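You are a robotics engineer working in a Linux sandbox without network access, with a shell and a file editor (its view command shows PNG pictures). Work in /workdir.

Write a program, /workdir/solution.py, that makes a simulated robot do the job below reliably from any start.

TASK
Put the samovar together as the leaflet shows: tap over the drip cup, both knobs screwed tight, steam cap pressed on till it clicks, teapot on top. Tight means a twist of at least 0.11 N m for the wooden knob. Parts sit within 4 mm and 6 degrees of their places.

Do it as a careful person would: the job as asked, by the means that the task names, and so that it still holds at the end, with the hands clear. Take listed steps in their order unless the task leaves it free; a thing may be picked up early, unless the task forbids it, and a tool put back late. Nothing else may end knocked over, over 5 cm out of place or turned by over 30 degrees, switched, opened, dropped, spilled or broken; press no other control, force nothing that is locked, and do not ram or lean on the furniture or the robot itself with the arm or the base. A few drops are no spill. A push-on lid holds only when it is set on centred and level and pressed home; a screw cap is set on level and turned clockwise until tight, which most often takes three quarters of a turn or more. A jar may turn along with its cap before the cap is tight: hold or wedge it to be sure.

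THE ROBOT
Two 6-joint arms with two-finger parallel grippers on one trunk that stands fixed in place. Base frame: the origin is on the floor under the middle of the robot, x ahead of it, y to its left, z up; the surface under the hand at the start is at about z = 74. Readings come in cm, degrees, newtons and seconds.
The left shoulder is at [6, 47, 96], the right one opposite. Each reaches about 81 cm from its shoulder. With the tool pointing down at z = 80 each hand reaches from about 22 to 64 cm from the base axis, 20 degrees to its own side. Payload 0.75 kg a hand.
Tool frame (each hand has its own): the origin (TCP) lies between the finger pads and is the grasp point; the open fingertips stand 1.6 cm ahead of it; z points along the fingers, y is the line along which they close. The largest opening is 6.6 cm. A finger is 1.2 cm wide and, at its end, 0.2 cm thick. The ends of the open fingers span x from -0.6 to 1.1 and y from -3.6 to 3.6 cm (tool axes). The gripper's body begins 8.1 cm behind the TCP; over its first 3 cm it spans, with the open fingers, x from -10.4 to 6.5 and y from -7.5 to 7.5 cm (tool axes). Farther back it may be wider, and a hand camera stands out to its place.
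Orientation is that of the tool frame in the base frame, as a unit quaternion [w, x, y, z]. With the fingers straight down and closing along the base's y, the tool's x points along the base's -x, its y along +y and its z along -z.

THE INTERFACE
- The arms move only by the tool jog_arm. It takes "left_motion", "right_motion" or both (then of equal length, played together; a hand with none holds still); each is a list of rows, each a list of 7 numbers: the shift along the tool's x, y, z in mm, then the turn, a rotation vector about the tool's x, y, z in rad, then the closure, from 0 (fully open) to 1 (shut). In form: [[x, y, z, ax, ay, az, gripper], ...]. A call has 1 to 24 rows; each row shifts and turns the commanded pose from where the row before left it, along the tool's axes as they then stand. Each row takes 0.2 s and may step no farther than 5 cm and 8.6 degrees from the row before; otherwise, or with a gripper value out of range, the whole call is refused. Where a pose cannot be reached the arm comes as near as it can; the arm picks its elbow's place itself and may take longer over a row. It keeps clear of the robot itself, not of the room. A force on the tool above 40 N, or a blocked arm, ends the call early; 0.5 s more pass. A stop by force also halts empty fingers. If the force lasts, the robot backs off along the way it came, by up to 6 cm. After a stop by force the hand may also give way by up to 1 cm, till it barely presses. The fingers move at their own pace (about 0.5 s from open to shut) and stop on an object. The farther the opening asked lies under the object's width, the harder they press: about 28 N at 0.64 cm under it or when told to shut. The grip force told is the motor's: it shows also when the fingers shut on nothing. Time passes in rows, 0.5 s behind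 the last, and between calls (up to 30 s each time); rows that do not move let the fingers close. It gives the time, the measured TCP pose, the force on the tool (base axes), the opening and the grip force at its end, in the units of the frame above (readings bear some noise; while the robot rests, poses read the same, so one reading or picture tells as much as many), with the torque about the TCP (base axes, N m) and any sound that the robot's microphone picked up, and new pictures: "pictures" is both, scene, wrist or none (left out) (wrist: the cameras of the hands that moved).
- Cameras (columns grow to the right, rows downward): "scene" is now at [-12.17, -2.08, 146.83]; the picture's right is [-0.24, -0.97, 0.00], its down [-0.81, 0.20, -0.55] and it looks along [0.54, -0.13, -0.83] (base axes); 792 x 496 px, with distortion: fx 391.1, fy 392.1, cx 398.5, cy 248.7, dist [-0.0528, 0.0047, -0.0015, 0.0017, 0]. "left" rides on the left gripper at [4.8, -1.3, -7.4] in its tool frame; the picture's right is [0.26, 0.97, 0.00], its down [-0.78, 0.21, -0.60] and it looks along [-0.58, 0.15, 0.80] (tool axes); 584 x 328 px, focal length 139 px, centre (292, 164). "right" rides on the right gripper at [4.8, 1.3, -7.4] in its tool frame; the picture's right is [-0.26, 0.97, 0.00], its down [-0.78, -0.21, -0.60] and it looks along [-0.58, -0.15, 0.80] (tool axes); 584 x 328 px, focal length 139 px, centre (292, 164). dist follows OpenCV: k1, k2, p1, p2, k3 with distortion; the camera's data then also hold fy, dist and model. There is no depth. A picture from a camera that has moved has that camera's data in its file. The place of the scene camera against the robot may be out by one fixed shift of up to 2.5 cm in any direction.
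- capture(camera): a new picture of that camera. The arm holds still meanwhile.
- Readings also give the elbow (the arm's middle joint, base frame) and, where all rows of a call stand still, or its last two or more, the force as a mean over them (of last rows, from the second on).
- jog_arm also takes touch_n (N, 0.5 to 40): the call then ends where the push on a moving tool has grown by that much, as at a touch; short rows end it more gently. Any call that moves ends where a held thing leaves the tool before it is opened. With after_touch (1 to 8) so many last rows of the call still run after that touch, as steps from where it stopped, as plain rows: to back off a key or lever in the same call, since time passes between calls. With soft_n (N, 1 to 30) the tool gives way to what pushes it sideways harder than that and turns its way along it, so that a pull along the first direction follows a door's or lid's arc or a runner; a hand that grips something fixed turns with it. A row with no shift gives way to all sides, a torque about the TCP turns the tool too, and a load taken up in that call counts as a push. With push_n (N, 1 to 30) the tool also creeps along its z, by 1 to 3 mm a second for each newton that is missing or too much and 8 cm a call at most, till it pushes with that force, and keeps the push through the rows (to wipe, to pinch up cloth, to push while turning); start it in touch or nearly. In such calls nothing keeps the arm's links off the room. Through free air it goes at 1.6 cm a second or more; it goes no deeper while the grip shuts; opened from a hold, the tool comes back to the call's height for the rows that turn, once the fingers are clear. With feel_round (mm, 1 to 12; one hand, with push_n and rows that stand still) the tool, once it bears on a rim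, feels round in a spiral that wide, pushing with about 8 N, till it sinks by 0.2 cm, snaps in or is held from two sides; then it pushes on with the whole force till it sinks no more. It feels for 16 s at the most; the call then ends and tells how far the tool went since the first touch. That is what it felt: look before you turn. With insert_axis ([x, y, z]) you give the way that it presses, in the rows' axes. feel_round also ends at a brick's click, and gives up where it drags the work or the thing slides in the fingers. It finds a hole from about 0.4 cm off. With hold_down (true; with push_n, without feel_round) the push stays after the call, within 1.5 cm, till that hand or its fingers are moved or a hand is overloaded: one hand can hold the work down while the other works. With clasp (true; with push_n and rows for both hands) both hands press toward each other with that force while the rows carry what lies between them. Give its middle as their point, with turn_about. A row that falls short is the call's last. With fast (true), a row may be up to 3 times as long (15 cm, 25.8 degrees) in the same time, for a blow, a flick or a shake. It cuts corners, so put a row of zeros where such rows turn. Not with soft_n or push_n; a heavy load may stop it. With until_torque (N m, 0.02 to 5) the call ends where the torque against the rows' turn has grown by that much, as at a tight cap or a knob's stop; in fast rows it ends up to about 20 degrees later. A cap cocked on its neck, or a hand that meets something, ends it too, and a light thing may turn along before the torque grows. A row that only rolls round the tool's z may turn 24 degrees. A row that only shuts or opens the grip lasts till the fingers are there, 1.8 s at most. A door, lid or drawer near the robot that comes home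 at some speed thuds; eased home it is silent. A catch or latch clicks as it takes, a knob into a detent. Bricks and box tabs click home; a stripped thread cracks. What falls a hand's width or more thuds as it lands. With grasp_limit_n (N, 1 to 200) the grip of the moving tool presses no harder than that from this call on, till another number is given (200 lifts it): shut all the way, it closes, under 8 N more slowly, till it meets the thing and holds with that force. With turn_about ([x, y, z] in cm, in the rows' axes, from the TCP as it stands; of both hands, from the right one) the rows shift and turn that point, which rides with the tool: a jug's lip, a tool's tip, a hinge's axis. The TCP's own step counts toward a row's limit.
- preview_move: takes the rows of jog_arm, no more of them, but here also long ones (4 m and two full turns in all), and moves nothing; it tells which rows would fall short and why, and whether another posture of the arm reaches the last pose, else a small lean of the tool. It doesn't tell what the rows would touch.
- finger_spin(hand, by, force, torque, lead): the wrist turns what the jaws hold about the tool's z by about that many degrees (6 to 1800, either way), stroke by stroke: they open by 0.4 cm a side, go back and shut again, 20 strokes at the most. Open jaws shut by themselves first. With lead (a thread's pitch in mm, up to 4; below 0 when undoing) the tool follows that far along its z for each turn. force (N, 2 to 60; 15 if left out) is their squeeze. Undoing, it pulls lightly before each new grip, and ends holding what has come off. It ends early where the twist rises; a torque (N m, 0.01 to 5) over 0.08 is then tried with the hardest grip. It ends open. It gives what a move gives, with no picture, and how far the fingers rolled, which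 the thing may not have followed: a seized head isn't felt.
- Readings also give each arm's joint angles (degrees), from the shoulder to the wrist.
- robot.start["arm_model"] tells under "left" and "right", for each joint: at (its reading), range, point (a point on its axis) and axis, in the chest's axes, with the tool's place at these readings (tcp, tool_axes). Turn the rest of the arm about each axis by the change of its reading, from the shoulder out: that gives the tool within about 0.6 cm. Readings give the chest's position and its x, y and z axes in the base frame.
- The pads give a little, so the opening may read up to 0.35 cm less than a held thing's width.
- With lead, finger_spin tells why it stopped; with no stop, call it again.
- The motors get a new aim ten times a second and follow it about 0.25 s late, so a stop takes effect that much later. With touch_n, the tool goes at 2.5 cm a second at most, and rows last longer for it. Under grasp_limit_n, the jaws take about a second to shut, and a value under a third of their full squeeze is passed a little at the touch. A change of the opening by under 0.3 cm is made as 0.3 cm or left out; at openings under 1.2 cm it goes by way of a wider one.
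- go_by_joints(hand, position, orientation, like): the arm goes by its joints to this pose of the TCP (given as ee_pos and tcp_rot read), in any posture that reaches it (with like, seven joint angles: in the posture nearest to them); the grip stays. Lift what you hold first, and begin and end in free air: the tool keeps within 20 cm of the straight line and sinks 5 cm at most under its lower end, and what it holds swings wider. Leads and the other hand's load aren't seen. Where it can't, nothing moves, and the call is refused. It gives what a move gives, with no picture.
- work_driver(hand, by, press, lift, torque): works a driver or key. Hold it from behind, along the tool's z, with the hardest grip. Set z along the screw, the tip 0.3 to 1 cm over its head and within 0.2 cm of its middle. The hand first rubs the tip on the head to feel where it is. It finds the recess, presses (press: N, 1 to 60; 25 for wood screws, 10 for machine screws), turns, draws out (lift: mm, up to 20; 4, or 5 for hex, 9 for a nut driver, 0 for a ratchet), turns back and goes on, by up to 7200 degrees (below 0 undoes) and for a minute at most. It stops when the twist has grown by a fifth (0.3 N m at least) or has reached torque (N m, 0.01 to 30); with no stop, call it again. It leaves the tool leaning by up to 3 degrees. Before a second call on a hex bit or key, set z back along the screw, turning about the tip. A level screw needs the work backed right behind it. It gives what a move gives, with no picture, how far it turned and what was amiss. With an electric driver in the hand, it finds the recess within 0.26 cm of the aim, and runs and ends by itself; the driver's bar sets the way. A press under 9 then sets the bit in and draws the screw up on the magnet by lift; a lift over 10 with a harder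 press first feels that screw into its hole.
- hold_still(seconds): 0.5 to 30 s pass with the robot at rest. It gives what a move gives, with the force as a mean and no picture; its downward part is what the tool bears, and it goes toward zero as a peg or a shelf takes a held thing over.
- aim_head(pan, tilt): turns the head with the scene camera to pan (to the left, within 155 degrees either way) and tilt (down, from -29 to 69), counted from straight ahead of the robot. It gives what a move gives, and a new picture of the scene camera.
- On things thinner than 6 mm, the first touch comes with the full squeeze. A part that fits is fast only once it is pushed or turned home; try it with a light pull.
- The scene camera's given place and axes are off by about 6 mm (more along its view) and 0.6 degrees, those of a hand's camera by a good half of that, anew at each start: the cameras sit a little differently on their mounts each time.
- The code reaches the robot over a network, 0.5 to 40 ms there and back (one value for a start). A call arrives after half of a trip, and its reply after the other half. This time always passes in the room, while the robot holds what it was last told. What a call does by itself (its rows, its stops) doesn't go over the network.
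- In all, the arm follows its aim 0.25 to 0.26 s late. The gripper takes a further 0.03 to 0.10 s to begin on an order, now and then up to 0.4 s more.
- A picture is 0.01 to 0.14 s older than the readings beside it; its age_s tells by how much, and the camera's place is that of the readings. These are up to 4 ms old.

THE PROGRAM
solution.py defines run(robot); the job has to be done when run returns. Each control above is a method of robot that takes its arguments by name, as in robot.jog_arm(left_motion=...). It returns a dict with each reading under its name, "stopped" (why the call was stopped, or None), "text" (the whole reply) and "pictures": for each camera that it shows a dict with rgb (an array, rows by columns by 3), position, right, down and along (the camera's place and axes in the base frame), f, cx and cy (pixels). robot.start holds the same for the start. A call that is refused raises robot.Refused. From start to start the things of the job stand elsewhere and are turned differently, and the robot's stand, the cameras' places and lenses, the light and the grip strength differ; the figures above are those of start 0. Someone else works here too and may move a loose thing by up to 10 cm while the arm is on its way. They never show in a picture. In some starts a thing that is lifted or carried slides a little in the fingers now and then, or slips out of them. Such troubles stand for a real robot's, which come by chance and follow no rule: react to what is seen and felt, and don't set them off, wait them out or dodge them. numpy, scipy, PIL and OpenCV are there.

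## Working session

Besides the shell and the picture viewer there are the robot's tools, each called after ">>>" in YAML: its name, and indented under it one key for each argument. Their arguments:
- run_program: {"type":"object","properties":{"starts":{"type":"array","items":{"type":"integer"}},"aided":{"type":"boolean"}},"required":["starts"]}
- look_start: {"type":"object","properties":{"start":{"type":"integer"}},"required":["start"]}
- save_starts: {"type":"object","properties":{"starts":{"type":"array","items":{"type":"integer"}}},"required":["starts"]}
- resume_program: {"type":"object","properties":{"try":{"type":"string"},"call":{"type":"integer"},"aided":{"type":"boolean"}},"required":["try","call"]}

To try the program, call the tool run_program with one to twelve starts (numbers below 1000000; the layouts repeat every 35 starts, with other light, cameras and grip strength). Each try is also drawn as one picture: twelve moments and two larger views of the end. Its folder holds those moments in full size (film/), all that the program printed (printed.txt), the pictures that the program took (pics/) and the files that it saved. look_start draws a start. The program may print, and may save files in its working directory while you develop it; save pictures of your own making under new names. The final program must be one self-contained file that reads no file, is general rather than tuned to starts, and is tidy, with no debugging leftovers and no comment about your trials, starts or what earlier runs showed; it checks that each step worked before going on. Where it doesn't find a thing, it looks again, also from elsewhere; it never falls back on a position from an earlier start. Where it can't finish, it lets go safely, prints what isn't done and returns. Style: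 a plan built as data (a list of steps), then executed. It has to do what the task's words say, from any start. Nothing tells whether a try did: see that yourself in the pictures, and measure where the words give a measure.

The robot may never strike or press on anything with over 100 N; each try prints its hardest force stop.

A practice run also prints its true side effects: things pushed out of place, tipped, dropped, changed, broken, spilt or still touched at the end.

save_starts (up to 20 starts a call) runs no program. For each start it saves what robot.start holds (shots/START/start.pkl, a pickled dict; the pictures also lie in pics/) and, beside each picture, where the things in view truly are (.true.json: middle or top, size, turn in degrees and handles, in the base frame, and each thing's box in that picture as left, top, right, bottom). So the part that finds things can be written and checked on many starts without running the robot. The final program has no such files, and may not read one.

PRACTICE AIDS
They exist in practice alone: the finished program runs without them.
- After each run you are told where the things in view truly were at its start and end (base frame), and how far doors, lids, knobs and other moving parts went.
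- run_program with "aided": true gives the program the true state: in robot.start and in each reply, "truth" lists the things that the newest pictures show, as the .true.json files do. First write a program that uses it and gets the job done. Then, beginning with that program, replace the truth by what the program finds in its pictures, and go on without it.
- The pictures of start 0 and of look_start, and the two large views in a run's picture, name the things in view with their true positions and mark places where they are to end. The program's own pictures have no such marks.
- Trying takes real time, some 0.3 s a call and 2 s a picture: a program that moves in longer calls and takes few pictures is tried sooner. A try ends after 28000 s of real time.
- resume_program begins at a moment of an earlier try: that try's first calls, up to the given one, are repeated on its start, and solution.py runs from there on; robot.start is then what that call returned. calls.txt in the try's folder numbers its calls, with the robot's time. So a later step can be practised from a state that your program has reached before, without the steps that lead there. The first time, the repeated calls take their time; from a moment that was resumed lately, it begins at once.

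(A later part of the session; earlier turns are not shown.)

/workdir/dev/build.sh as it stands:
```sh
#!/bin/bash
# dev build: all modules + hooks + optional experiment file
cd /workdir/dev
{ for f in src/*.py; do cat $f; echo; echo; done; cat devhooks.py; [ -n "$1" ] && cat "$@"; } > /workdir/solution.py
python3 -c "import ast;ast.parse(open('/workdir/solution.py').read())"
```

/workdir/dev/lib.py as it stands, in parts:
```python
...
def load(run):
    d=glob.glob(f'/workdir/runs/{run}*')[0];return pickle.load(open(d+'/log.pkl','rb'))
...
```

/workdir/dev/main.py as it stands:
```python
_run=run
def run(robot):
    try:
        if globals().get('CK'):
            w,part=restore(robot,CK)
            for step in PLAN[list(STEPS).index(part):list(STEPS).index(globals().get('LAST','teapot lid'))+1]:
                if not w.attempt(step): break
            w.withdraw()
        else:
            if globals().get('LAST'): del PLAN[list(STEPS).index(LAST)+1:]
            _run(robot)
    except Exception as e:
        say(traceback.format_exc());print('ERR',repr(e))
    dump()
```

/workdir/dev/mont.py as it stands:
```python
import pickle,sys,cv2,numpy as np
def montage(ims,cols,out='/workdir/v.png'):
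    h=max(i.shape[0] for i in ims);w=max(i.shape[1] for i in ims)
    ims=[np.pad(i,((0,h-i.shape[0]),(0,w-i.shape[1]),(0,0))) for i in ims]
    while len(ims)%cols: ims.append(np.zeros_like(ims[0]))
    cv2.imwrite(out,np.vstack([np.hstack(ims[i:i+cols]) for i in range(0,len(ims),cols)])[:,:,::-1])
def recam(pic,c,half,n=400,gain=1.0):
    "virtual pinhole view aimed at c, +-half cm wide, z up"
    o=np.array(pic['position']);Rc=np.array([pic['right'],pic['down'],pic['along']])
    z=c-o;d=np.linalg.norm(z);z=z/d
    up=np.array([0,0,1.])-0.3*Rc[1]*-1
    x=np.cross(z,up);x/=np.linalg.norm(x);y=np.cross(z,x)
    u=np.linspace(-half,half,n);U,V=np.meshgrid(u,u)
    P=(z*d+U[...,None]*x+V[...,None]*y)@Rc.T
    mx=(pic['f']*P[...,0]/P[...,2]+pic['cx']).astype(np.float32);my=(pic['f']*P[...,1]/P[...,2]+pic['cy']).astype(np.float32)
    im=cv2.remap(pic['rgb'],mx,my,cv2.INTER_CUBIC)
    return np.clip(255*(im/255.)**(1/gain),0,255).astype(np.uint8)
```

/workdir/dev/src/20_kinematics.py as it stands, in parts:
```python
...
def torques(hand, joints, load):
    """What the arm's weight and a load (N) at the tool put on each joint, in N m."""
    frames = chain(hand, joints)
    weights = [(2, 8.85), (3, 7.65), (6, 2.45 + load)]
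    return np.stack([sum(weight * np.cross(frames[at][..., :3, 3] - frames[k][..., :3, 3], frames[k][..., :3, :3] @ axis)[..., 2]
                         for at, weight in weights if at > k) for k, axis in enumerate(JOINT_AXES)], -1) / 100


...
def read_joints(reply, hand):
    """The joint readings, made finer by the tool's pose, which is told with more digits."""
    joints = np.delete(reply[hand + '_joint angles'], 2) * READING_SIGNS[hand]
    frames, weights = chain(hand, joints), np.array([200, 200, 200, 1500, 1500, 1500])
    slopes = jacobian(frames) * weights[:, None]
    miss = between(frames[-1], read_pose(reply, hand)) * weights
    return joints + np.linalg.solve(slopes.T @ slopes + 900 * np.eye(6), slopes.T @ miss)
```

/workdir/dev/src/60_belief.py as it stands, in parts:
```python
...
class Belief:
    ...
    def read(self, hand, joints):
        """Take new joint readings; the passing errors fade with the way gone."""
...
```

```bash
cd /workdir/dev; echo > last.py; ./build.sh main.py last.py; cp -r src /tmp/src_ctx12a; cp -r src src_ctx12a; df -h /workdir | tail -1; du -sh ../runs; cat fin.py so.py g.sh
```

```text
/dev/vda        252G  3.7G   78G   5% /
2.2G	../runs
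# fin.py RUN: final true misfits from the last truth in the log
exec(open('lib.py').read())
for d in sorted(glob.glob('/workdir/runs/'+sys.argv[1]+'*')):
    try: L,V=pickle.load(open(d+'/log.pkl','rb'))
    except: continue
    T={}
    for l in L[-60:]:
        if l:
            for t in l[2].get('truth',[]): T[t['name']]=t
    P={TN[n]:(tpose(t),t) for n,t in T.items() if n in TN};out=[]
    for n,on in (('urn','foot'),('tap key','urn'),('ring lid','urn'),('crown','ring lid'),('teapot','crown'),('teapot','urn'),('teapot lid','teapot')):
        if n in P and on in P:
            o=inv(P[on][0])@P[n][0];s=STEPS[n].seat
            out.append(f"{n[-6:]}/{on[-4:]} {norm(o[:2,3]-s[:2]):.2f} z{o[2,3]-s[2]:.1f} y{heading(o[:3,0]):.0f} t{P[n][1]['tilt']}")
    print(d[-3:],' | '.join(out))
exec(open('lib.py').read())
for d in sorted(glob.glob('/workdir/runs/'+sys.argv[1]+'_*')):
    try: L,V=pickle.load(open(d+'/log.pkl','rb'))
    except: continue
    for i,l in enumerate(L):
        if l and l[2]['stopped'] and 'left the tool' in l[2]['stopped']:
            h='left' if 'left hand' in l[2]['stopped'] else 'right'
            k=max(j for j in range(i) if L[j] and L[j][2].get(h+'_grasp_force',0)<1)
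            p0=np.array(L[k+1][2][h+'_ee_pos']);t=min((t for t in L[k+1][2]['truth'] if t['name'] in TN),key=lambda t:norm(np.array(t['centre'])-p0+[0,0,3*('urn' in t['name'])]))
            e=[[u['centre'],u['tilt']] for u in L[min(i+3,len(L)-1)][2]['truth'] if u['name']==t['name']]
            print(d[-12:],i+1,t['name'],'since grasp %.1fs'%(l[2]['time']-L[k+1][2]['time']),'moved',np.array(l[2][h+'_ee_pos'])-p0,'before',np.array(L[i-1][2][h+'_ee_pos'])-p0,l[2].get('heard'),e)
#!/bin/bash
# g.sh RUN a b [spot regex] [exclude regex]: compact log between calls a and b
f=$(ls -d /workdir/runs/$1*|head -1)/say.txt
awk -v a=$2 -v b=$3 -v sp="${4:-NOPE}" -v ex="${5:-inch|dip |pins|locate|  find|twin|TURN|sprang|  drag |opened|  width|SOUND|  press}" '{n=substr($1,2)+0} n>=a&&n<=b{ if ($2=="spot") {if ($0~sp) print} else if ($0!~ex) print}' $f | sed 's/\[ */[/g; s/  */ /g; s/ \]/]/g; s/true-fit/tf/; s/belief-err/be/; s/TRUE z \[[^]]*\]/T/' | cut -c1-${W:-175}
```

>>> run_program:
  starts: [171,172,174,175,176,178,179,180,181,183,187,192]
  aided: true

```text
start 171: the program ran to its end; ended at 795 s after 453 calls; force stops 0; side effects: none; picture: runs/035_start171/film.png
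truly, at the start (base frame, cm): samovar foot middle [71.2, 16.1, 77.1], turned 85.0 degrees; ash pan middle [50.0, 13.5, 75.0], turned 149.0 degrees; iron grate middle [32.2, -5.9, 75.4], turned 81.0 degrees; samovar urn middle [49.9, 41.6, 82.9], turned -176.0 degrees; ring lid middle [51.0, -4.7, 75.7], turned -90.0 degrees; samovar crown middle [55.9, -20.9, 76.2], turned -71.0 degrees; small teapot middle [31.8, -17.2, 77.9], turned -172.0 degrees; small teapot lid middle [31.6, 2.8, 75.6], turned 82.0 degrees; tap key middle [43.5, 57.9, 77.1], turned 8.0 degrees; wooden knob middle [25.8, 22.4, 75.2], turned -176.0 degrees; wooden knob middle [31.3, 12.8, 75.2], turned 161.0 degrees; steam cap middle [45.1, 22.9, 75.0], turned 94.0 degrees; key block middle [30.0, 51.0, 75.1], turned -90.0 degrees; leaflet middle [74.8, -15.0, 87.3], turned -90.0 degrees
truly, at the end (base frame, cm): samovar foot middle [35.7, 5.5, 77.1], turned 85.0 degrees; ash pan middle [29.7, 6.1, 77.2], turned 67.0 degrees; iron grate middle [29.8, 6.0, 79.8], turned 139.0 degrees; samovar urn middle [50.3, 44.8, 82.9], turned -178.0 degrees; ring lid middle [42.9, -30.2, 75.7], turned 154.0 degrees; samovar crown middle [55.9, -20.9, 76.2], turned -71.0 degrees; small teapot middle [31.8, -17.2, 77.9], turned -172.0 degrees; small teapot lid middle [40.3, 51.7, 75.6], turned 28.0 degrees; tap key middle [43.5, 57.9, 77.1], turned 8.0 degrees; wooden knob middle [37.5, 31.1, 75.8], turned -66.0 degrees; wooden knob middle [44.1, -5.6, 75.8], turned -114.0 degrees; steam cap middle [44.6, 22.9, 75.0], turned 94.0 degrees; key block middle [30.0, 51.0, 75.1], turned -90.0 degrees
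foot: the left arm was stopped: stopped in row 13 (left hand): the held thing left the tool; the commanded pose is now the measured one
ash pan: the left arm was stopped: stopped in row 5 (left hand): the held thing left the tool; the commanded pose is now the measured one
urn: the left arm was stopped: stopped in row 15 (left hand): the arm was blocked; the commanded pose is now the measured one
urn: the left arm was stopped: stopped in row 6 (left hand): the arm was blocked; the commanded pose is now the measured one
urn: the left arm was stopped: stopped in row 5 (left hand): the arm was blocked; the commanded pose is now the measured one
urn: the left arm was stopped: stopped in row 6 (left hand): the arm was blocked; the commanded pose is now the measured one
urn: the left arm was stopped: stopped in row 6 (left hand): the arm was blocked; the commanded pose is now the measured one
urn: the left arm was stopped: stopped in row 9 (left hand): the arm was blocked; the commanded pose is now the measured one
urn: the left arm was stopped: stopped in row 7 (left hand): the arm was blocked; the commanded pose is now the measured one
urn: the left arm was stopped: stopped in row 7 (left hand): the arm was blocked; the commanded pose is now the measured one
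urn: the left arm was stopped: stopped in row 6 (left hand): the arm was blocked; the commanded pose is now the measured one
urn: the left arm was stopped: stopped in row 7 (left hand): the arm was blocked; the commanded pose is now the measured one
Not done: urn, tap key, ring lid, first knob, second knob, steam cap, crown, teapot, teapot lid

start 172: the program ran to its end; ended at 1570 s after 1017 calls; force stops 0; side effects: none; picture: runs/035_start172/film.png
truly, at the start (base frame, cm): samovar foot middle [44.8, -3.7, 77.1], turned 12.0 degrees; ash pan middle [28.5, -18.2, 75.0], turned -145.0 degrees; iron grate middle [36.4, -29.5, 75.4], turned -125.0 degrees; samovar urn middle [54.9, 29.0, 82.9], turned -162.0 degrees; ring lid middle [57.1, -32.0, 75.7], turned -21.0 degrees; samovar crown middle [60.4, -51.8, 76.2], turned -70.0 degrees; small teapot middle [43.7, -54.4, 77.9], turned -106.0 degrees; small teapot lid middle [32.2, -45.1, 75.6], turned -101.0 degrees; tap key middle [31.8, 9.7, 77.1], turned -109.0 degrees; wooden knob middle [56.6, -2.6, 75.2], turned 65.0 degrees; wooden knob middle [66.6, -15.4, 75.2], turned -85.0 degrees; steam cap middle [59.2, -14.0, 75.0], turned -40.0 degrees; key block middle [35.0, 26.0, 75.1], turned -90.0 degrees
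truly, at the end (base frame, cm): samovar foot middle [36.2, -1.1, 77.1], turned 17.0 degrees; samovar urn middle [35.5, 1.1, 88.3], turned 17.0 degrees; ring lid middle [34.5, 4.5, 93.5], turned 17.0 degrees; samovar crown middle [34.5, 4.7, 97.4], turned -51.0 degrees; small teapot middle [34.7, 4.9, 102.3], turned 16.0 degrees; small teapot lid middle [34.7, 5.0, 107.2], turned 109.0 degrees; tap key middle [37.9, -7.0, 86.7], turned 17.0 degrees; wooden knob middle [40.4, 6.3, 94.6], turned -24.0 degrees; wooden knob middle [28.5, 2.8, 94.6], turned 32.0 degrees; steam cap middle [36.1, -1.0, 93.9], turned -9.0 degrees; key block middle [35.0, 26.0, 75.1], turned -90.0 degrees
foot: the left arm was stopped: stopped in row 17 (left hand): the held thing left the tool; the commanded pose is now the measured one
urn: the left arm was stopped: stopped in row 19 (left hand): the held thing left the tool; the commanded pose is now the measured one
The samovar is put together.

start 174: the program ran to its end; ended at 1316 s after 855 calls; force stops 0; side effects: none; picture: runs/035_start174/film.png
truly, at the start (base frame, cm): samovar foot middle [41.2, 10.5, 77.1], turned -95.0 degrees; ash pan middle [27.1, -8.8, 75.0], turned -89.0 degrees; iron grate middle [34.5, -18.8, 75.4], turned -115.0 degrees; samovar urn middle [61.4, 41.1, 82.9], turned -97.0 degrees; ring lid middle [54.8, -9.7, 75.7], turned -109.0 degrees; samovar crown middle [54.9, -27.5, 76.2], turned 120.0 degrees; small teapot middle [39.7, -40.6, 77.9], turned -70.0 degrees; small teapot lid middle [24.3, -23.3, 75.6], turned -92.0 degrees; tap key middle [30.2, 48.7, 77.1], turned -125.0 degrees; wooden knob middle [25.2, 0.0, 75.2], turned -92.0 degrees; wooden knob middle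 [63.8, 8.2, 75.2], turned -57.0 degrees; steam cap middle [34.6, 20.3, 75.0], turned 1.0 degrees; key block middle [30.0, 41.0, 75.1], turned -90.0 degrees
truly, at the end (base frame, cm): samovar foot middle [31.0, 2.7, 77.1], turned -95.0 degrees; ash pan middle [36.8, 2.0, 77.2], turned 146.0 degrees; iron grate middle [36.8, 2.1, 79.8], turned 15.0 degrees; samovar urn middle [33.1, 2.8, 88.3], turned -98.0 degrees; ring lid middle [36.6, 2.4, 93.5], turned -98.0 degrees; samovar crown middle [36.8, 2.3, 97.4], turned 96.0 degrees; small teapot middle [36.9, 2.4, 102.3], turned -99.0 degrees; small teapot lid middle [36.9, 2.6, 107.2], turned 170.0 degrees; tap key middle [24.7, 4.0, 86.7], turned 83.0 degrees; wooden knob middle [35.8, -3.7, 94.6], turned 23.0 degrees; wooden knob middle [37.5, 8.5, 94.6], turned -127.0 degrees; steam cap middle [30.9, 3.2, 93.9], turned 83.0 degrees; key block middle [30.0, 41.0, 75.1], turned -90.0 degrees
foot: the first knob has moved
urn: the left arm was stopped: stopped in row 15 (left hand): the arm was blocked; the commanded pose is now the measured one
urn: the left arm was stopped: stopped in row 8 (left hand): the arm was blocked; the commanded pose is now the measured one
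urn: the left arm was stopped: stopped in row 8 (left hand): the arm was blocked; the commanded pose is now the measured one
urn: the left arm was stopped: stopped in row 9 (left hand): the arm was blocked; the commanded pose is now the measured one
The samovar is put together.

start 175: the program ran to its end; ended at 1417 s after 938 calls; force stops 0; side effects: none; picture: runs/035_start175/film.png
truly, at the start (base frame, cm): samovar foot middle [43.6, -3.5, 77.1], turned -94.0 degrees; ash pan middle [33.3, -17.0, 75.0], turned 45.0 degrees; iron grate middle [34.0, -26.5, 75.4], turned -90.0 degrees; samovar urn middle [64.2, 21.4, 82.9], turned 72.0 degrees; ring lid middle [49.3, -22.4, 75.7], turned -106.0 degrees; samovar crown middle [54.1, -45.6, 76.2], turned -54.0 degrees; small teapot middle [36.0, -52.8, 77.9], turned -168.0 degrees; small teapot lid middle [24.9, -34.7, 75.6], turned 122.0 degrees; tap key middle [39.6, 27.8, 77.1], turned 54.0 degrees; wooden knob middle [33.3, 9.0, 75.2], turned 133.0 degrees; wooden knob middle [26.3, -10.9, 75.2], turned 72.0 degrees; steam cap middle [62.4, -2.8, 75.0], turned 96.0 degrees; key block middle [30.0, 31.0, 75.1], turned -90.0 degrees; leaflet middle [75.5, -29.0, 87.3], turned -91.0 degrees
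truly, at the end (base frame, cm): samovar foot middle [31.1, -0.3, 77.1], turned -79.0 degrees; ash pan middle [37.0, 0.9, 77.2], turned -94.0 degrees; iron grate middle [36.9, 0.7, 79.8], turned 175.0 degrees; samovar urn middle [33.3, 0.1, 88.3], turned -82.0 degrees; ring lid middle [36.8, 0.5, 93.5], turned -84.0 degrees; samovar crown middle [36.9, 0.7, 97.4], turned -45.0 degrees; small teapot middle [36.7, 0.4, 102.3], turned -85.0 degrees; small teapot lid middle [36.6, 0.5, 107.2], turned -7.0 degrees; tap key middle [24.9, -1.1, 86.7], turned -83.0 degrees; wooden knob middle [36.1, 6.7, 94.6], turned -105.0 degrees; wooden knob middle [37.5, -5.6, 94.6], turned -7.0 degrees; steam cap middle [31.1, -0.1, 93.9], turned 31.0 degrees; key block middle [30.0, 31.0, 75.1], turned -90.0 degrees
urn: the left arm was stopped: stopped in row 16 (left hand): the arm was blocked; the commanded pose is now the measured one
urn: the left arm was stopped: stopped in row 13 (left hand): the arm was blocked; the commanded pose is now the measured one
The samovar is put together.

start 176: the program ran to its end; ended at 600 s after 344 calls; force stops 0; side effects: none; picture: runs/035_start176/film.png
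truly, at the start (base frame, cm): samovar foot middle [56.6, 9.0, 77.1], turned -105.0 degrees; ash pan middle [46.3, -10.1, 75.0], turned -101.0 degrees; iron grate middle [37.5, -10.1, 75.4], turned 163.0 degrees; samovar urn middle [55.9, 36.1, 82.9], turned 89.0 degrees; ring lid middle [60.8, -11.8, 75.7], turned -173.0 degrees; samovar crown middle [65.1, -36.5, 76.2], turned -162.0 degrees; small teapot middle [43.6, -43.7, 77.9], turned -88.0 degrees; small teapot lid middle [46.1, -27.1, 75.6], turned -70.0 degrees; tap key middle [39.6, 45.5, 77.1], turned -66.0 degrees; wooden knob middle [35.0, 14.5, 75.2], turned -108.0 degrees; wooden knob middle [35.7, 51.8, 75.2], turned -8.0 degrees; steam cap middle [56.1, -23.7, 75.0], turned -2.0 degrees; key block middle [40.0, 41.0, 75.1], turned -90.0 degrees
truly, at the end (base frame, cm): samovar foot middle [32.6, 1.6, 77.1], turned -92.0 degrees; iron grate middle [38.3, 1.3, 79.8], turned 116.0 degrees; samovar urn middle [61.4, 38.2, 82.9], turned -49.0 degrees; ring lid middle [60.8, -11.8, 75.7], turned -173.0 degrees; samovar crown middle [65.1, -36.5, 76.2], turned -162.0 degrees; small teapot middle [43.6, -43.7, 77.9], turned -88.0 degrees; small teapot lid middle [46.1, -27.1, 75.6], turned -70.0 degrees; tap key middle [39.6, 45.5, 77.1], turned -66.0 degrees; wooden knob middle [52.9, -35.8, 75.8], turned 54.0 degrees; wooden knob middle [48.1, 24.1, 75.8], turned -113.0 degrees; steam cap middle [56.1, -23.7, 75.0], turned -2.0 degrees; key block middle [40.0, 41.0, 75.1], turned -90.0 degrees
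urn: the left arm was stopped: stopped in row 9 (left hand): the arm was blocked; the commanded pose is now the measured one
urn: the left arm was stopped: stopped in row 16 (left hand): the arm was blocked; the commanded pose is now the measured one
urn: the left arm was stopped: stopped in row 4 (left hand): the arm was blocked; the commanded pose is now the measured one
urn: the left arm was stopped: stopped in row 6 (left hand): the arm was blocked; the commanded pose is now the measured one
urn: the left arm was stopped: stopped in row 6 (left hand): the arm was blocked; the commanded pose is now the measured one
urn: the left arm was stopped: stopped in row 5 (left hand): the arm was blocked; the commanded pose is now the measured one
urn: the left arm was stopped: stopped in row 5 (left hand): the arm was blocked; the commanded pose is now the measured one
urn: the left arm was stopped: stopped in row 5 (left hand): the arm was blocked; the commanded pose is now the measured one
urn: the left arm was stopped: stopped in row 5 (left hand): the arm was blocked; the commanded pose is now the measured one
urn: the left arm was stopped: stopped in row 5 (left hand): the arm was blocked; the commanded pose is now the measured one
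withdrawing: the left arm was stopped: stopped in row 5 (left hand): the arm was blocked; the commanded pose is now the measured one
withdrawing: the left arm was stopped: stopped in row 5 (left hand): the arm was blocked; the commanded pose is now the measured one
withdrawing: the left arm was stopped: stopped in row 5 (left hand): the arm was blocked; the commanded pose is now the measured one
Not done: urn, tap key, ring lid, first knob, second knob, steam cap, crown, teapot, teapot lid

start 178: the program ran to its end; ended at 1675 s after 1066 calls; force stops 1, the hardest at 40 N; side effects: none; picture: runs/035_start178/film.png
truly, at the start (base frame, cm): samovar foot middle [46.6, -2.3, 77.1], turned -112.0 degrees; ash pan middle [39.5, -17.6, 75.0], turned -112.0 degrees; iron grate middle [36.6, -27.4, 75.4], turned 103.0 degrees; samovar urn middle [60.1, 28.1, 82.9], turned -149.0 degrees; ring lid middle [54.3, -26.5, 75.7], turned 95.0 degrees; samovar crown middle [53.2, -44.4, 76.2], turned -100.0 degrees; small teapot middle [38.5, -47.0, 77.9], turned -74.0 degrees; small teapot lid middle [27.2, -16.3, 75.6], turned 125.0 degrees; tap key middle [36.4, 11.7, 77.1], turned -43.0 degrees; wooden knob middle [33.6, 21.5, 75.2], turned 122.0 degrees; wooden knob middle [28.7, 18.6, 75.2], turned 63.0 degrees; steam cap middle [29.6, -4.7, 75.0], turned -16.0 degrees; key block middle [30.0, 31.0, 75.1], turned -90.0 degrees
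truly, at the end (base frame, cm): samovar foot middle [31.4, -1.4, 77.1], turned -83.0 degrees; ash pan middle [37.2, -0.8, 77.2], turned 42.0 degrees; iron grate middle [37.1, -0.8, 79.8], turned 6.0 degrees; samovar urn middle [33.5, -1.2, 88.3], turned -82.0 degrees; ring lid middle [37.2, -0.8, 93.5], turned -81.0 degrees; samovar crown middle [37.3, -0.6, 97.4], turned 28.0 degrees; small teapot middle [37.2, -0.6, 102.3], turned -82.0 degrees; small teapot lid middle [37.2, -0.6, 107.2], turned 44.0 degrees; tap key middle [25.1, -2.3, 86.7], turned -81.0 degrees; wooden knob middle [36.2, 5.4, 94.6], turned 164.0 degrees; wooden knob middle [38.1, -6.9, 94.6], turned 0.0 degrees; steam cap middle [31.4, -1.6, 93.9], turned -142.0 degrees; key block middle [30.0, 31.0, 75.1], turned -90.0 degrees
urn: the left arm was stopped: stopped in row 3 (left hand): the arm was blocked; the commanded pose is now the measured one
urn: the left arm was stopped: stopped in row 8 (left hand): the arm was blocked; the commanded pose is now the measured one
urn: the left arm was stopped: stopped in row 9 (left hand): the arm was blocked; the commanded pose is now the measured one
urn: the left arm was stopped: stopped in row 14 (left hand): the arm was blocked; the commanded pose is now the measured one
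urn: the left arm was stopped: stopped in row 15 (left hand): the arm was blocked; the commanded pose is now the measured one
first knob: the first knob has moved
teapot: the right arm was stopped: stopped in row 1 (right hand): the force on the tool passed its limit at 40 N (the readings are from after the stop); the commanded pose is now the measured one
The samovar is put together.

start 179: the program ran to its end; ended at 1310 s after 855 calls; force stops 0; side effects: none; picture: runs/035_start179/film.png
truly, at the start (base frame, cm): samovar foot middle [58.5, 12.5, 77.1], turned -77.0 degrees; ash pan middle [36.0, 0.6, 75.0], turned 161.0 degrees; iron grate middle [28.4, -15.7, 75.4], turned -56.0 degrees; samovar urn middle [53.6, 38.8, 82.9], turned -173.0 degrees; ring lid middle [51.8, -6.9, 75.7], turned 99.0 degrees; samovar crown middle [51.5, -24.5, 76.2], turned 113.0 degrees; small teapot middle [35.4, -31.7, 77.9], turned 117.0 degrees; small teapot lid middle [47.8, -44.4, 75.6], turned 104.0 degrees; tap key middle [32.9, 48.4, 77.1], turned 40.0 degrees; wooden knob middle [30.9, 22.3, 75.2], turned -166.0 degrees; wooden knob middle [27.7, 14.8, 75.2], turned -142.0 degrees; steam cap middle [40.8, 18.9, 75.0], turned 122.0 degrees; key block middle [30.0, 41.0, 75.1], turned -90.0 degrees
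truly, at the end (base frame, cm): samovar foot middle [27.2, 0.7, 77.1], turned -32.0 degrees; samovar urn middle [28.3, 2.6, 88.3], turned -35.0 degrees; ring lid middle [30.6, 5.6, 93.5], turned -36.0 degrees; samovar crown middle [30.4, 5.6, 97.4], turned -140.0 degrees; small teapot middle [30.4, 5.8, 102.3], turned -36.0 degrees; small teapot lid middle [30.4, 5.9, 107.2], turned -82.0 degrees; tap key middle [23.4, -4.3, 86.7], turned -35.0 degrees; wooden knob middle [35.6, 2.0, 94.6], turned -40.0 degrees; wooden knob middle [25.5, 9.2, 94.6], turned 66.0 degrees; steam cap middle [27.2, 0.9, 93.9], turned 126.0 degrees; key block middle [30.0, 41.0, 75.1], turned -90.0 degrees
foot: the second knob has moved
The samovar is put together.

start 180: the program ran to its end; ended at 1475 s after 954 calls; force stops 0; side effects: none; picture: runs/035_start180/film.png
truly, at the start (base frame, cm): samovar foot middle [46.5, 1.3, 77.1], turned -85.0 degrees; ash pan middle [26.1, -23.1, 75.0], turned 78.0 degrees; iron grate middle [37.3, -23.8, 75.4], turned -71.0 degrees; samovar urn middle [69.0, 26.8, 82.9], turned 148.0 degrees; ring lid middle [55.6, -19.4, 75.7], turned -99.0 degrees; samovar crown middle [52.2, -39.5, 76.2], turned -47.0 degrees; small teapot middle [36.1, -41.7, 77.9], turned -131.0 degrees; small teapot lid middle [28.4, -3.5, 75.6], turned -112.0 degrees; tap key middle [39.4, 15.4, 77.1], turned -49.0 degrees; wooden knob middle [31.7, 13.0, 75.2], turned -119.0 degrees; wooden knob middle [25.8, -12.1, 75.2], turned -147.0 degrees; steam cap middle [25.5, 24.1, 75.0], turned 178.0 degrees; key block middle [30.0, 36.0, 75.1], turned -90.0 degrees
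truly, at the end (base frame, cm): samovar foot middle [31.8, -0.3, 77.1], turned -86.0 degrees; samovar urn middle [33.9, -0.2, 88.3], turned -86.0 degrees; ring lid middle [37.6, 0.2, 93.5], turned -87.0 degrees; samovar crown middle [37.6, 0.1, 97.4], turned 103.0 degrees; small teapot middle [37.5, 0.1, 102.3], turned -87.0 degrees; small teapot lid middle [37.6, 0.1, 107.2], turned 175.0 degrees; tap key middle [25.5, -0.7, 86.7], turned 93.0 degrees; wooden knob middle [37.3, 6.4, 94.6], turned -110.0 degrees; wooden knob middle [38.0, -6.0, 94.6], turned -120.0 degrees; steam cap middle [31.9, -0.1, 93.9], turned -14.0 degrees; key block middle [30.0, 36.0, 75.1], turned -90.0 degrees
grate: the right arm was stopped: stopped in row 5 (right hand): the held thing left the tool; the commanded pose is now the measured one
crown: the right arm was stopped: stopped in row 8 (right hand): the held thing left the tool; the commanded pose is now the measured one
The samovar is put together.

start 181: the program ran to its end; ended at 1722 s after 1121 calls; force stops 0; side effects: none; picture: runs/035_start181/film.png
truly, at the start (base frame, cm): samovar foot middle [49.4, 4.0, 77.1], turned -103.0 degrees; ash pan middle [38.9, -8.9, 75.0], turned 88.0 degrees; iron grate middle [40.8, -18.3, 75.4], turned -151.0 degrees; samovar urn middle [58.8, 33.2, 82.9], turned 123.0 degrees; ring lid middle [60.4, -18.4, 75.7], turned -103.0 degrees; samovar crown middle [62.2, -36.6, 76.2], turned -98.0 degrees; small teapot middle [47.0, -47.4, 77.9], turned -55.0 degrees; small teapot lid middle [37.8, -29.5, 75.6], turned 24.0 degrees; tap key middle [31.2, 5.4, 77.1], turned 154.0 degrees; wooden knob middle [32.9, 0.4, 75.2], turned 20.0 degrees; wooden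 knob middle [35.1, 25.1, 75.2], turned -35.0 degrees; steam cap middle [32.2, -14.3, 75.0], turned -27.0 degrees; key block middle [35.0, 36.0, 75.1], turned -90.0 degrees
truly, at the end (base frame, cm): samovar foot middle [32.2, 9.7, 77.1], turned -133.0 degrees; samovar urn middle [33.8, 8.2, 88.3], turned -132.0 degrees; ring lid middle [36.5, 5.6, 93.5], turned -132.0 degrees; samovar crown middle [36.6, 5.8, 97.4], turned -56.0 degrees; small teapot middle [55.0, -8.3, 77.9], turned -82.0 degrees; small teapot lid middle [37.8, -29.5, 75.6], turned 24.0 degrees; tap key middle [27.5, 13.8, 86.7], turned -131.0 degrees; wooden knob middle [40.6, 10.3, 94.6], turned 53.0 degrees; wooden knob middle [32.3, 1.0, 94.6], turned 159.0 degrees; steam cap middle [32.1, 9.5, 93.9], turned -178.0 degrees; key block middle [35.0, 36.0, 75.1], turned -90.0 degrees
teapot: the teapot has moved
teapot: the teapot does not hang as it was taken
teapot: the teapot does not hang as it was taken
teapot: the teapot does not hang as it was taken
teapot: the teapot does not hang as it was taken
teapot: the teapot does not hang as it was taken
teapot: the teapot does not hang as it was taken
teapot: a move was refused: row 10 steps farther than a row can; nothing moved
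teapot: the teapot does not hang as it was taken
teapot: the teapot does not hang as it was taken
Not done: teapot, teapot lid

start 183: the program ran to its end; ended at 668 s after 365 calls; force stops 0; side effects: none; picture: runs/035_start183/film.png
truly, at the start (base frame, cm): samovar foot middle [64.0, 14.4, 77.1], turned 123.0 degrees; ash pan middle [38.7, -34.0, 75.0], turned 58.0 degrees; iron grate middle [43.0, 3.8, 75.4], turned 151.0 degrees; samovar urn middle [69.0, 45.3, 82.9], turned -163.0 degrees; ring lid middle [67.5, -12.2, 75.7], turned 94.0 degrees; samovar crown middle [61.7, -38.5, 76.2], turned 4.0 degrees; small teapot middle [48.7, -38.9, 77.9], turned -90.0 degrees; small teapot lid middle [43.9, -11.9, 75.6], turned 16.0 degrees; tap key middle [49.6, 50.0, 77.1], turned -4.0 degrees; wooden knob middle [32.9, -12.7, 75.2], turned -60.0 degrees; wooden knob middle [42.4, 28.3, 75.2], turned 92.0 degrees; steam cap middle [40.2, -4.5, 75.0], turned 54.0 degrees; key block middle [40.0, 41.0, 75.1], turned -90.0 degrees
truly, at the end (base frame, cm): samovar foot middle [45.3, 10.0, 77.1], turned 94.0 degrees; ash pan middle [39.3, 9.6, 77.2], turned -119.0 degrees; iron grate middle [39.5, 9.4, 79.8], turned -175.0 degrees; samovar urn middle [69.0, 45.3, 82.9], turned -163.0 degrees; ring lid middle [67.5, -12.2, 75.7], turned 94.0 degrees; samovar crown middle [61.7, -38.5, 76.2], turned 4.0 degrees; small teapot middle [48.7, -38.9, 77.9], turned -90.0 degrees; small teapot lid middle [43.9, -11.9, 75.6], turned 16.0 degrees; tap key middle [49.6, 50.0, 77.1], turned -4.0 degrees; wooden knob middle [55.4, 53.4, 75.8], turned 29.0 degrees; wooden knob middle [57.7, 33.0, 75.8], turned -130.0 degrees; steam cap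 middle [60.7, 24.1, 75.0], turned 101.0 degrees; key block middle [40.0, 41.0, 75.1], turned -90.0 degrees
urn: no way leads the urn to its seat
urn: no way leads the urn to its seat
urn: no way leads the urn to its seat
urn: no way leads the urn to its seat
urn: no way leads the urn to its seat
urn: no way leads the urn to its seat
urn: no way leads the urn to its seat
urn: no way leads the urn to its seat
urn: no way leads the urn to its seat
urn: no way leads the urn to its seat
Not done: urn, tap key, ring lid, first knob, second knob, steam cap, crown, teapot, teapot lid

start 187: the program ran to its end; ended at 1383 s after 892 calls; force stops 0; side effects: none; picture: runs/035_start187/film.png
truly, at the start (base frame, cm): samovar foot middle [45.8, 1.9, 77.1], turned -92.0 degrees; ash pan middle [34.9, -13.5, 75.0], turned 84.0 degrees; iron grate middle [34.4, -28.1, 75.4], turned -99.0 degrees; samovar urn middle [62.9, 28.2, 82.9], turned 143.0 degrees; ring lid middle [50.4, -16.1, 75.7], turned -99.0 degrees; samovar crown middle [53.1, -37.7, 76.2], turned -84.0 degrees; small teapot middle [31.9, -45.6, 77.9], turned -49.0 degrees; small teapot lid middle [25.6, -30.7, 75.6], turned -103.0 degrees; tap key middle [23.8, 40.9, 77.1], turned -166.0 degrees; wooden knob middle [27.4, 11.5, 75.2], turned -160.0 degrees; wooden knob middle [41.5, 35.3, 75.2], turned 56.0 degrees; steam cap middle [32.6, 12.2, 75.0], turned -70.0 degrees; key block middle [30.0, 36.0, 75.1], turned -90.0 degrees
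truly, at the end (base frame, cm): samovar foot middle [33.3, 2.5, 77.1], turned -93.0 degrees; ash pan middle [39.1, 2.2, 77.2], turned -19.0 degrees; iron grate middle [39.1, 2.1, 79.8], turned 163.0 degrees; samovar urn middle [35.5, 2.2, 88.3], turned -91.0 degrees; ring lid middle [39.1, 2.2, 93.5], turned -93.0 degrees; samovar crown middle [39.2, 2.1, 97.4], turned -121.0 degrees; small teapot middle [39.3, 2.2, 102.3], turned -92.0 degrees; small teapot lid middle [39.4, 2.3, 107.2], turned 120.0 degrees; tap key middle [27.1, 2.3, 86.7], turned 91.0 degrees; wooden knob middle [38.8, -4.0, 94.6], turned -93.0 degrees; wooden knob middle [39.5, 8.4, 94.6], turned -116.0 degrees; steam cap middle [33.3, 2.5, 93.9], turned 50.0 degrees; key block middle [30.0, 36.0, 75.1], turned -90.0 degrees
foot: the left arm was stopped: stopped in row 18 (left hand): the held thing left the tool; the commanded pose is now the measured one
ash pan: the right arm was stopped: stopped in row 5 (right hand): the held thing left the tool; the commanded pose is now the measured one
The samovar is put together.

start 192: the program ran to its end; ended at 493 s after 276 calls; force stops 0; side effects: none; picture: runs/035_start192/film.png
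truly, at the start (base frame, cm): samovar foot middle [48.9, 4.4, 77.1], turned -82.0 degrees; ash pan middle [40.9, -8.9, 75.0], turned -88.0 degrees; iron grate middle [32.6, -17.2, 75.4], turned 85.0 degrees; samovar urn middle [55.2, 35.1, 82.9], turned 87.0 degrees; ring lid middle [56.2, -17.5, 75.7], turned 118.0 degrees; samovar crown middle [53.5, -43.1, 76.2], turned -68.0 degrees; small teapot middle [37.5, -47.6, 77.9], turned -104.0 degrees; small teapot lid middle [36.8, -27.7, 75.6], turned 87.0 degrees; tap key middle [39.7, 33.3, 77.1], turned 73.0 degrees; wooden knob middle [31.7, 8.7, 75.2], turned -126.0 degrees; wooden knob middle [29.2, -9.4, 75.2], turned -120.0 degrees; steam cap middle [51.0, -32.5, 75.0], turned 111.0 degrees; key block middle [35.0, 36.0, 75.1], turned -90.0 degrees
truly, at the end (base frame, cm): samovar foot middle [30.3, 0.5, 77.1], turned -83.0 degrees; iron grate middle [36.2, 1.0, 79.8], turned -26.0 degrees; samovar urn middle [41.6, 13.7, 83.8], turned -35.0 degrees; ring lid middle [56.2, -17.5, 75.7], turned 118.0 degrees; samovar crown middle [53.5, -43.1, 76.2], turned -68.0 degrees; small teapot middle [37.5, -47.6, 77.9], turned -104.0 degrees; small teapot lid middle [36.8, -27.7, 75.6], turned 87.0 degrees; tap key middle [39.7, 33.3, 77.1], turned 73.0 degrees; wooden knob middle [41.0, 48.1, 75.8], turned 78.0 degrees; wooden knob middle [45.4, -28.1, 75.8], turned 121.0 degrees; steam cap middle [51.0, -32.5, 75.0], turned 111.0 degrees; key block middle [35.0, 36.0, 75.1], turned -90.0 degrees
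foot: the first knob has moved
urn: the left arm was stopped: stopped in row 24 (left hand): the arm was blocked; the commanded pose is now the measured one
urn: the left arm was stopped: stopped in row 5 (left hand): the arm was blocked; the commanded pose is now the measured one
urn: the left arm was stopped: stopped in row 9 (left hand): the arm was blocked; the commanded pose is now the measured one
urn: the left arm was stopped: stopped in row 8 (left hand): the arm was blocked; the commanded pose is now the measured one
urn: the left arm was stopped: stopped in row 6 (left hand): the arm was blocked; the commanded pose is now the measured one
urn: the left arm was stopped: stopped in row 6 (left hand): the arm was blocked; the commanded pose is now the measured one
urn: the left arm was stopped: stopped in row 5 (left hand): the arm was blocked; the commanded pose is now the measured one
urn: the left arm was stopped: stopped in row 6 (left hand): the arm was blocked; the commanded pose is now the measured one
urn: the left arm was stopped: stopped in row 6 (left hand): the arm was blocked; the commanded pose is now the measured one
urn: the left arm was stopped: stopped in row 5 (left hand): the arm was blocked; the commanded pose is now the measured one
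withdrawing: the left arm was stopped: stopped in row 7 (left hand): the arm was blocked; the commanded pose is now the measured one
withdrawing: the left arm was stopped: stopped in row 7 (left hand): the arm was blocked; the commanded pose is now the measured one
withdrawing: the left arm was stopped: stopped in row 7 (left hand): the arm was blocked; the commanded pose is now the measured one
Not done: urn, tap key, ring lid, first knob, second knob, steam cap, crown, teapot, teapot lid
```

```bash
cd /workdir/dev; python3 fin.py 035; python3 so.py 035; cat lib.py calls.py
```

```text
171 urn/foot 40.61 z-5.4 y97 t0 | ap key/urn 8.00 z-4.2 y-174 t0 | ng lid/urn 71.60 z-12.4 y-28 t0 | crown/ lid 15.98 z-3.4 y135 t0 | teapot/rown 24.29 z-3.2 y-101 t0 | teapot/urn 61.07 z-3.2 y6 t0 | ot lid/apot 69.40 z-7.3 y-160 t0
172 urn/foot 0.21 z-0.0 y0 t0 | ap key/urn 0.07 z0.0 y0 t0 | ng lid/urn 0.26 z0.0 y0 t0 | crown/ lid 0.20 z-0.0 y-68 t0 | teapot/rown 0.20 z0.0 y67 t0 | teapot/urn 0.26 z15.8 y-1 t0 | ot lid/apot 0.16 z-0.1 y93 t0
174 urn/foot 0.09 z-0.0 y-3 t0 | ap key/urn 0.04 z0.0 y-179 t0 | ng lid/urn 0.29 z0.0 y0 t0 | crown/ lid 0.22 z-0.0 y-166 t0 | teapot/rown 0.23 z0.0 y165 t0 | teapot/urn 0.23 z15.8 y-1 t0 | ot lid/apot 0.10 z-0.1 y-91 t0
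175 urn/foot 0.26 z-0.0 y-3 t0 | ap key/urn 0.04 z0.0 y-1 t0 | ng lid/urn 0.29 z0.0 y-2 t0 | crown/ lid 0.22 z-0.0 y39 t0 | teapot/rown 0.29 z0.0 y-40 t0 | teapot/urn 0.39 z15.8 y-3 t0 | ot lid/apot 0.09 z-0.1 y78 t0
176 urn/foot 47.00 z-5.4 y43 t0 | ap key/urn 20.07 z-4.2 y-17 t0 | ng lid/urn 52.61 z-12.4 y-124 t0 | crown/ lid 25.07 z-3.4 y11 t0 | teapot/rown 22.65 z-3.2 y74 t0 | teapot/urn 86.79 z-3.2 y-39 t0 | ot lid/apot 16.69 z-7.3 y18 t0
178 urn/foot 0.01 z-0.0 y1 t0 | ap key/urn 0.08 z0.0 y1 t0 | ng lid/urn 0.14 z0.0 y1 t0 | crown/ lid 0.22 z-0.0 y109 t0 | teapot/rown 0.15 z0.0 y-110 t0 | teapot/urn 0.19 z15.8 y-0 t0 | ot lid/apot 0.10 z-0.1 y126 t0
179 urn/foot 0.15 z-0.0 y-3 t0 | ap key/urn 0.06 z0.0 y0 t0 | ng lid/urn 0.16 z0.0 y-1 t0 | crown/ lid 0.20 z-0.0 y-104 t0 | teapot/rown 0.27 z0.0 y104 t0 | teapot/urn 0.22 z15.8 y-1 t0 | ot lid/apot 0.09 z-0.1 y-46 t0
180 urn/foot 0.05 z0.0 y-0 t0 | ap key/urn 0.09 z-0.0 y179 t0 | ng lid/urn 0.16 z-0.0 y-1 t0 | crown/ lid 0.10 z-0.0 y-170 t0 | teapot/rown 0.15 z0.0 y170 t0 | teapot/urn 0.24 z15.8 y-1 t0 | ot lid/apot 0.15 z-0.1 y-98 t0
181 urn/foot 0.11 z0.0 y1 t0 | ap key/urn 0.06 z-0.0 y1 t0 | ng lid/urn 0.14 z-0.0 y-0 t0 | crown/ lid 0.22 z-0.0 y76 t0 | teapot/rown 23.11 z-24.4 y-26 t0 | teapot/urn 23.00 z-8.6 y50 t0 | ot lid/apot 27.37 z-7.3 y106 t0
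183 urn/foot 44.40 z-5.4 y103 t0 | ap key/urn 17.26 z-4.2 y159 t0 | ng lid/urn 53.93 z-12.4 y-103 t0 | crown/ lid 26.93 z-3.4 y-90 t0 | teapot/rown 13.00 z-3.2 y-94 t0 | teapot/urn 83.27 z-3.2 y73 t0 | ot lid/apot 27.32 z-7.3 y106 t0
187 urn/foot 0.12 z-0.0 y2 t0 | ap key/urn 0.07 z0.0 y-178 t0 | ng lid/urn 0.21 z0.0 y-2 t0 | crown/ lid 0.14 z-0.0 y-28 t0 | teapot/rown 0.23 z0.0 y29 t0 | teapot/urn 0.17 z15.8 y-1 t0 | ot lid/apot 0.10 z-0.1 y-148 t0
192 urn/foot 17.36 z-4.5 y48 t8 | ap key/urn 26.69 z-5.1 y108 t0 | ng lid/urn 36.49 z-13.3 y153 t0 | crown/ lid 25.74 z-3.4 y174 t0 | teapot/rown 16.57 z-3.2 y-36 t0 | teapot/urn 64.62 z-4.1 y-69 t0 | ot lid/apot 19.82 z-7.3 y-169 t0
035_start171 175 wooden knob since grasp 5.9s moved [ 6.55 15.45  8.59] before [-0.06  0.05  2.85] None [[[37.5, 31.1, 75.8], 0], [[44.2, 12.6, 75.2], 92]]
035_start171 309 ash pan since grasp 2.7s moved [ 0.17 -0.09  3.23] before [0. 0. 0.] None [[[35.4, 24.2, 75.0], 0]]
035_start172 33 samovar urn since grasp 7.7s moved [-3.52  2.22  3.64] before [ 0.22 -0.09  3.28] None [[[53.6, 31.2, 82.9], 0]]
035_start172 338 samovar urn since grasp 8.3s moved [  2.45 -11.33   4.37] before [ 0.14 -0.13  3.03] None [[[57.8, 20.0, 82.9], 0]]
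035_start180 248 iron grate since grasp 2.6s moved [-0.09 -0.05  3.16] before [ 0.   -0.01  0.  ] None [[[37.2, -23.9, 75.4], 0]]
035_start180 839 samovar crown since grasp 5.3s moved [-0.31 15.08  5.67] before [-0.22 -0.01  2.74] None [[[55.3, -30.2, 76.2], 0]]
035_start187 32 samovar urn since grasp 7.5s moved [-4.02  1.73  3.47] before [-0.1   0.05  2.8 ] None [[[57.6, 30.8, 82.9], 0]]
035_start187 182 ash pan since grasp 2.4s moved [0.18 0.11 3.12] before [ 0.05  0.07 -0.01] None [[[35.1, -13.1, 75.0], 0]]
import glob,sys
for f in sorted(glob.glob('/workdir/dev/src/*.py'))+['/workdir/dev/devhooks.py']: exec(compile(open(f).read(),f,'exec'))
from mont import montage
def say(*a): pass
SH={n:(KNOB if n=='knob' else PARTS[n].shape) for n in TN.values()}
def load(run):
    d=glob.glob(f'/workdir/runs/{run}*')[0];return pickle.load(open(d+'/log.pkl','rb'))
def mask(p,tool,w):
    for hull, side in itertools.product(FINGER_HULLS, (1, -1)):
        c=apply(tool,(np.array(hull)+Y*w/2)*[1,side,1]);cv2.fillConvexPoly(p.free,cv2.convexHull(np.clip(p.project(c),-3e3,3e3).astype(np.int32)),0)
    p.free=cv2.erode(p.free,np.ones((5,5)));p.free[285:]=0
def truecam(r,h,P0,mount,skip=()):
    p=Picture(r['pictures'][h],P0.copy());mask(p,P0@inv(mount),r[h+'_width'])
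    A=[(SH[TN[t['name']]],tpose(t),t) for t in r['truth'] if t['name'] in TN]
    T=[(s,g) for s,g,t in A if t['tilt'] in (0,92) and norm(g[:3,3]-P0[:3,3])<60 and TN[t['name']] not in skip]
    def marks():
        L=[placed_marks(p,s,g,[(a,b) for a,b,_ in A if b is not g]) for s,g in T];return [np.concatenate(x) for x in zip(*L)]
    if not T or len(marks()[0])<60: return None
    for reach,blur in ((9,2.5),(7,2.),(5,1.5),(4,1.5),(3,1.),(2,.7),(1.5,.7),(1.5,.7)):
        P,px,nr,ti=marks();off,pl=edge_offsets(p,px,nr,ti,reach,blur);J=-pixel_slopes(p,P,nr,p.pose[:3,3]);e=off*.4
        for _ in range(5):
            w=pl/(1+(e/(.3*reach))**2)**2;H=J.T*w@J+np.diag([1,1,1,300,300,300]);d=np.linalg.solve(H,J.T*w@off);e=off-J@d
        p.pose=nudge(p.pose,d)
    return p.pose,(pl*np.exp(-(e/.8)**2)).mean(),len(P),H
def mounts(LOGV,start):
    r=pickle.load(open(f'/workdir/shots/{start%35}/start.pkl','rb'))
    M={}
    for i,name,camera,cp,pose,_,_,_ in LOGV:
        if name in HANDS: M[name]=inv(pose)@cp
    return M
exec(open('lib.py').read())
L,V=load(sys.argv[1]);h=sys.argv[2];a,b=int(sys.argv[3]),int(sys.argv[4])
for i,(c,arg,r) in list(enumerate(L,1))[a-1:b]:
    if c!='capture': print(i,c,r['time'],r[h+'_ee_pos'],read_joints(r,h).round(1),'F',r[h+'_contact_force'],r[h+'_wrist_torque'],'w',r[h+'_width'],r[h+'_grasp_force'],(r['stopped'] or '')[:60])
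```

```bash
cd /workdir/dev; cat > bl.py <<'E'
# bl.py RUN: shoulder torque at blocked stops, and the highest in unblocked urn carries
exec(open('lib.py').read())
for d in sorted(glob.glob('/workdir/runs/'+sys.argv[1]+'_*')):
    try: L,V=pickle.load(open(d+'/log.pkl','rb'))
    except: continue
    n=0
    for i,l in enumerate(L):
        if l and l[2]['stopped'] and 'blocked' in l[2]['stopped'] and l[0]!='capture' and n<4:
            h='left' if 'left hand' in l[2]['stopped'] else 'right';n+=1
            q=read_joints(l[2],h);q0=read_joints(L[i-1][2],h)
            print(d[-3:],i+1,l[2]['stopped'][8:17],'pos',np.array(L[i-1][2][h+'_ee_pos']),'->',np.array(l[2][h+'_ee_pos']),'tau',torques(h,q0,6.8)[1].round(1),torques(h,q,6.8)[1:5].round(1),'q',q.round(0),l[2][h+'_contact_force'])
E
python3 bl.py 035
```

```text
171 403 in row 15 pos [57.59 21.11 95.44] -> [50.52 13.19 93.95] tau 11.8 [11.6  5.1 -0.1  0.1] q [-39.  45.  44.   4.  90.  -2.] [-5.1, 3.5, -7.3]
171 407 in row 6  pos [ 50.8   13.08 100.67] -> [51.97 15.05 93.79] tau 11.8 [11.9  5.  -0.2 -0. ] q [-37.  49.  36.   5.  96.  -3.] [-4.8, 3.5, -7.6]
171 411 in row 5  pos [51.33 15.3  99.47] -> [52.29 17.18 91.91] tau 11.9 [12.   4.8 -0.2 -0.2] q [-35.  54.  30.   5. 103.  -5.] [0.2, -0.2, -5.8]
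171 415 in row 6  pos [51.54 17.68 96.47] -> [52.39 20.12 90.84] tau 11.8 [11.8  4.7 -0.2 -0.4] q [-32.  54.  33.   5. 105.  -7.] [-4.2, 2.9, 1.4]
174 236 in row 15 pos [68.47 21.13 92.95] -> [56.37 12.82 90.49] tau 12.3 [10.9  5.7 -0.4  0.5] q [-39.  31.  91.  57.  17. -70.] [-3.6, 1.6, -0.3]
174 238 in row 8  pos [56.78 12.97 90.82] -> [56.86 12.94 91.64] tau 11.0 [11.1  5.8 -0.4  0.8] q [-39.  31.  86.  41.  23. -53.] [0.2, -0.6, -5.4]
174 240 in row 8  pos [56.8  12.86 91.5 ] -> [56.91 12.76 92.69] tau 11.1 [11.1  5.9 -0.4  0.9] q [-39.  31.  83.  32.  27. -42.] [0.9, -0.2, -5.1]
174 242 in row 9  pos [56.92 12.64 92.73] -> [57.2  12.5  94.74] tau 11.1 [11.3  6.  -0.4  1. ] q [-39.  31.  77.  26.  35. -34.] [0.1, -0.7, -6.1]
175 325 in row 16 pos [55.36 10.62 94.58] -> [51.56  3.41 94.33] tau 11.6 [11.9  5.9 -0.4  0.9] q [-48.  38.  62.  18.  50. -24.] [-1.9, 1.3, -7.1]
175 329 in row 13 pos [51.93  3.33 99.12] -> [58.94 11.68 90.46] tau 12.0 [12.1  5.9 -0.1  1. ] q [-35.  41.  63.   5.  44.  -1.] [-4.7, 2.9, -1.7]
176 283 in row 9  pos [ 53.48   9.31 101.1 ] -> [48.17  4.83 98.43] tau 11.3 [11.2  5.9 -0.2  0.8] q [-47.  32.  62.   6.  60.  -9.] [-3.2, 4.1, -7.2]
176 287 in row 16 pos [ 48.43   4.71 105.04] -> [56.74 15.85 93.1 ] tau 11.3 [11.4  5.7 -0.2  0.7] q [-33.  35.  66.   6.  55. -10.] [-3.7, 3.0, -7.1]
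176 292 in row 4  pos [68.57 30.18 91.01] -> [68.24 30.4  90.91] tau 12.6 [12.5  5.8 -0.1  0.8] q [-16.  47.  50.   5.  58.  -8.] [-7.0, 2.0, -3.7]
176 296 in row 6  pos [68.45 30.37 97.34] -> [67.75 32.04 90.85] tau 12.5 [12.4  5.8 -0.1  0.7] q [-15.  46.  50.   5.  60.  -8.] [-6.9, 1.9, -2.2]
178 349 in row 3  pos [59.03  6.92 91.6 ] -> [58.83  6.72 91.35] tau 12.2 [12.2  6.1  0.2  1.3] q [-36.  39.  73. -18.  20.  22.] [-0.6, 0.4, -5.8]
178 351 in row 8  pos [58.8   6.92 91.19] -> [59.05  6.84 92.81] tau 12.1 [12.2  6.2  0.2  1.3] q [-35.  39.  68. -13.  27.  17.] [0.2, -0.7, -5.8]
178 353 in row 9  pos [59.09  6.89 92.72] -> [59.12  6.77 94.82] tau 12.2 [12.3  6.2  0.2  1.2] q [-35.  39.  63. -11.  34.  14.] [0.4, -0.3, -6.1]
178 357 in row 14 pos [59.36  6.73 99.  ] -> [61.64 13.48 90.84] tau 12.4 [12.   6.  -0.2  1.2] q [-33.  39.  71.  15.  29. -21.] [-4.3, 2.6, -2.9]
192 230 in row 24 pos [53.83 13.79 93.25] -> [49.06  5.89 96.36] tau 11.7 [11.9  5.5 -0.2  0.4] q [-45.  43.  44.   5.  79. -20.] [-4.3, 3.1, -7.9]
192 234 in row 5  pos [ 49.4    5.69 100.93] -> [50.65  6.55 97.43] tau 12.1 [12.3  5.3 -0.1  0.4] q [-43.  51.  25.   4.  92. -16.] [-5.3, 4.4, -8.4]
192 235 in row 9  pos [50.65  6.55 97.43] -> [49.78  7.37 98.48] tau 12.3 [12.2  5.1 -0.1  0.3] q [-44.  52.  21.   4.  98. -15.] [-1.0, 1.4, -7.4]
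192 236 in row 8  pos [49.78  7.37 98.48] -> [48.93  8.2  99.86] tau 12.2 [12.1  4.9 -0.1  0.2] q [-44.  53.  16.   5. 104. -14.] [-2.1, 2.2, -6.7]
```

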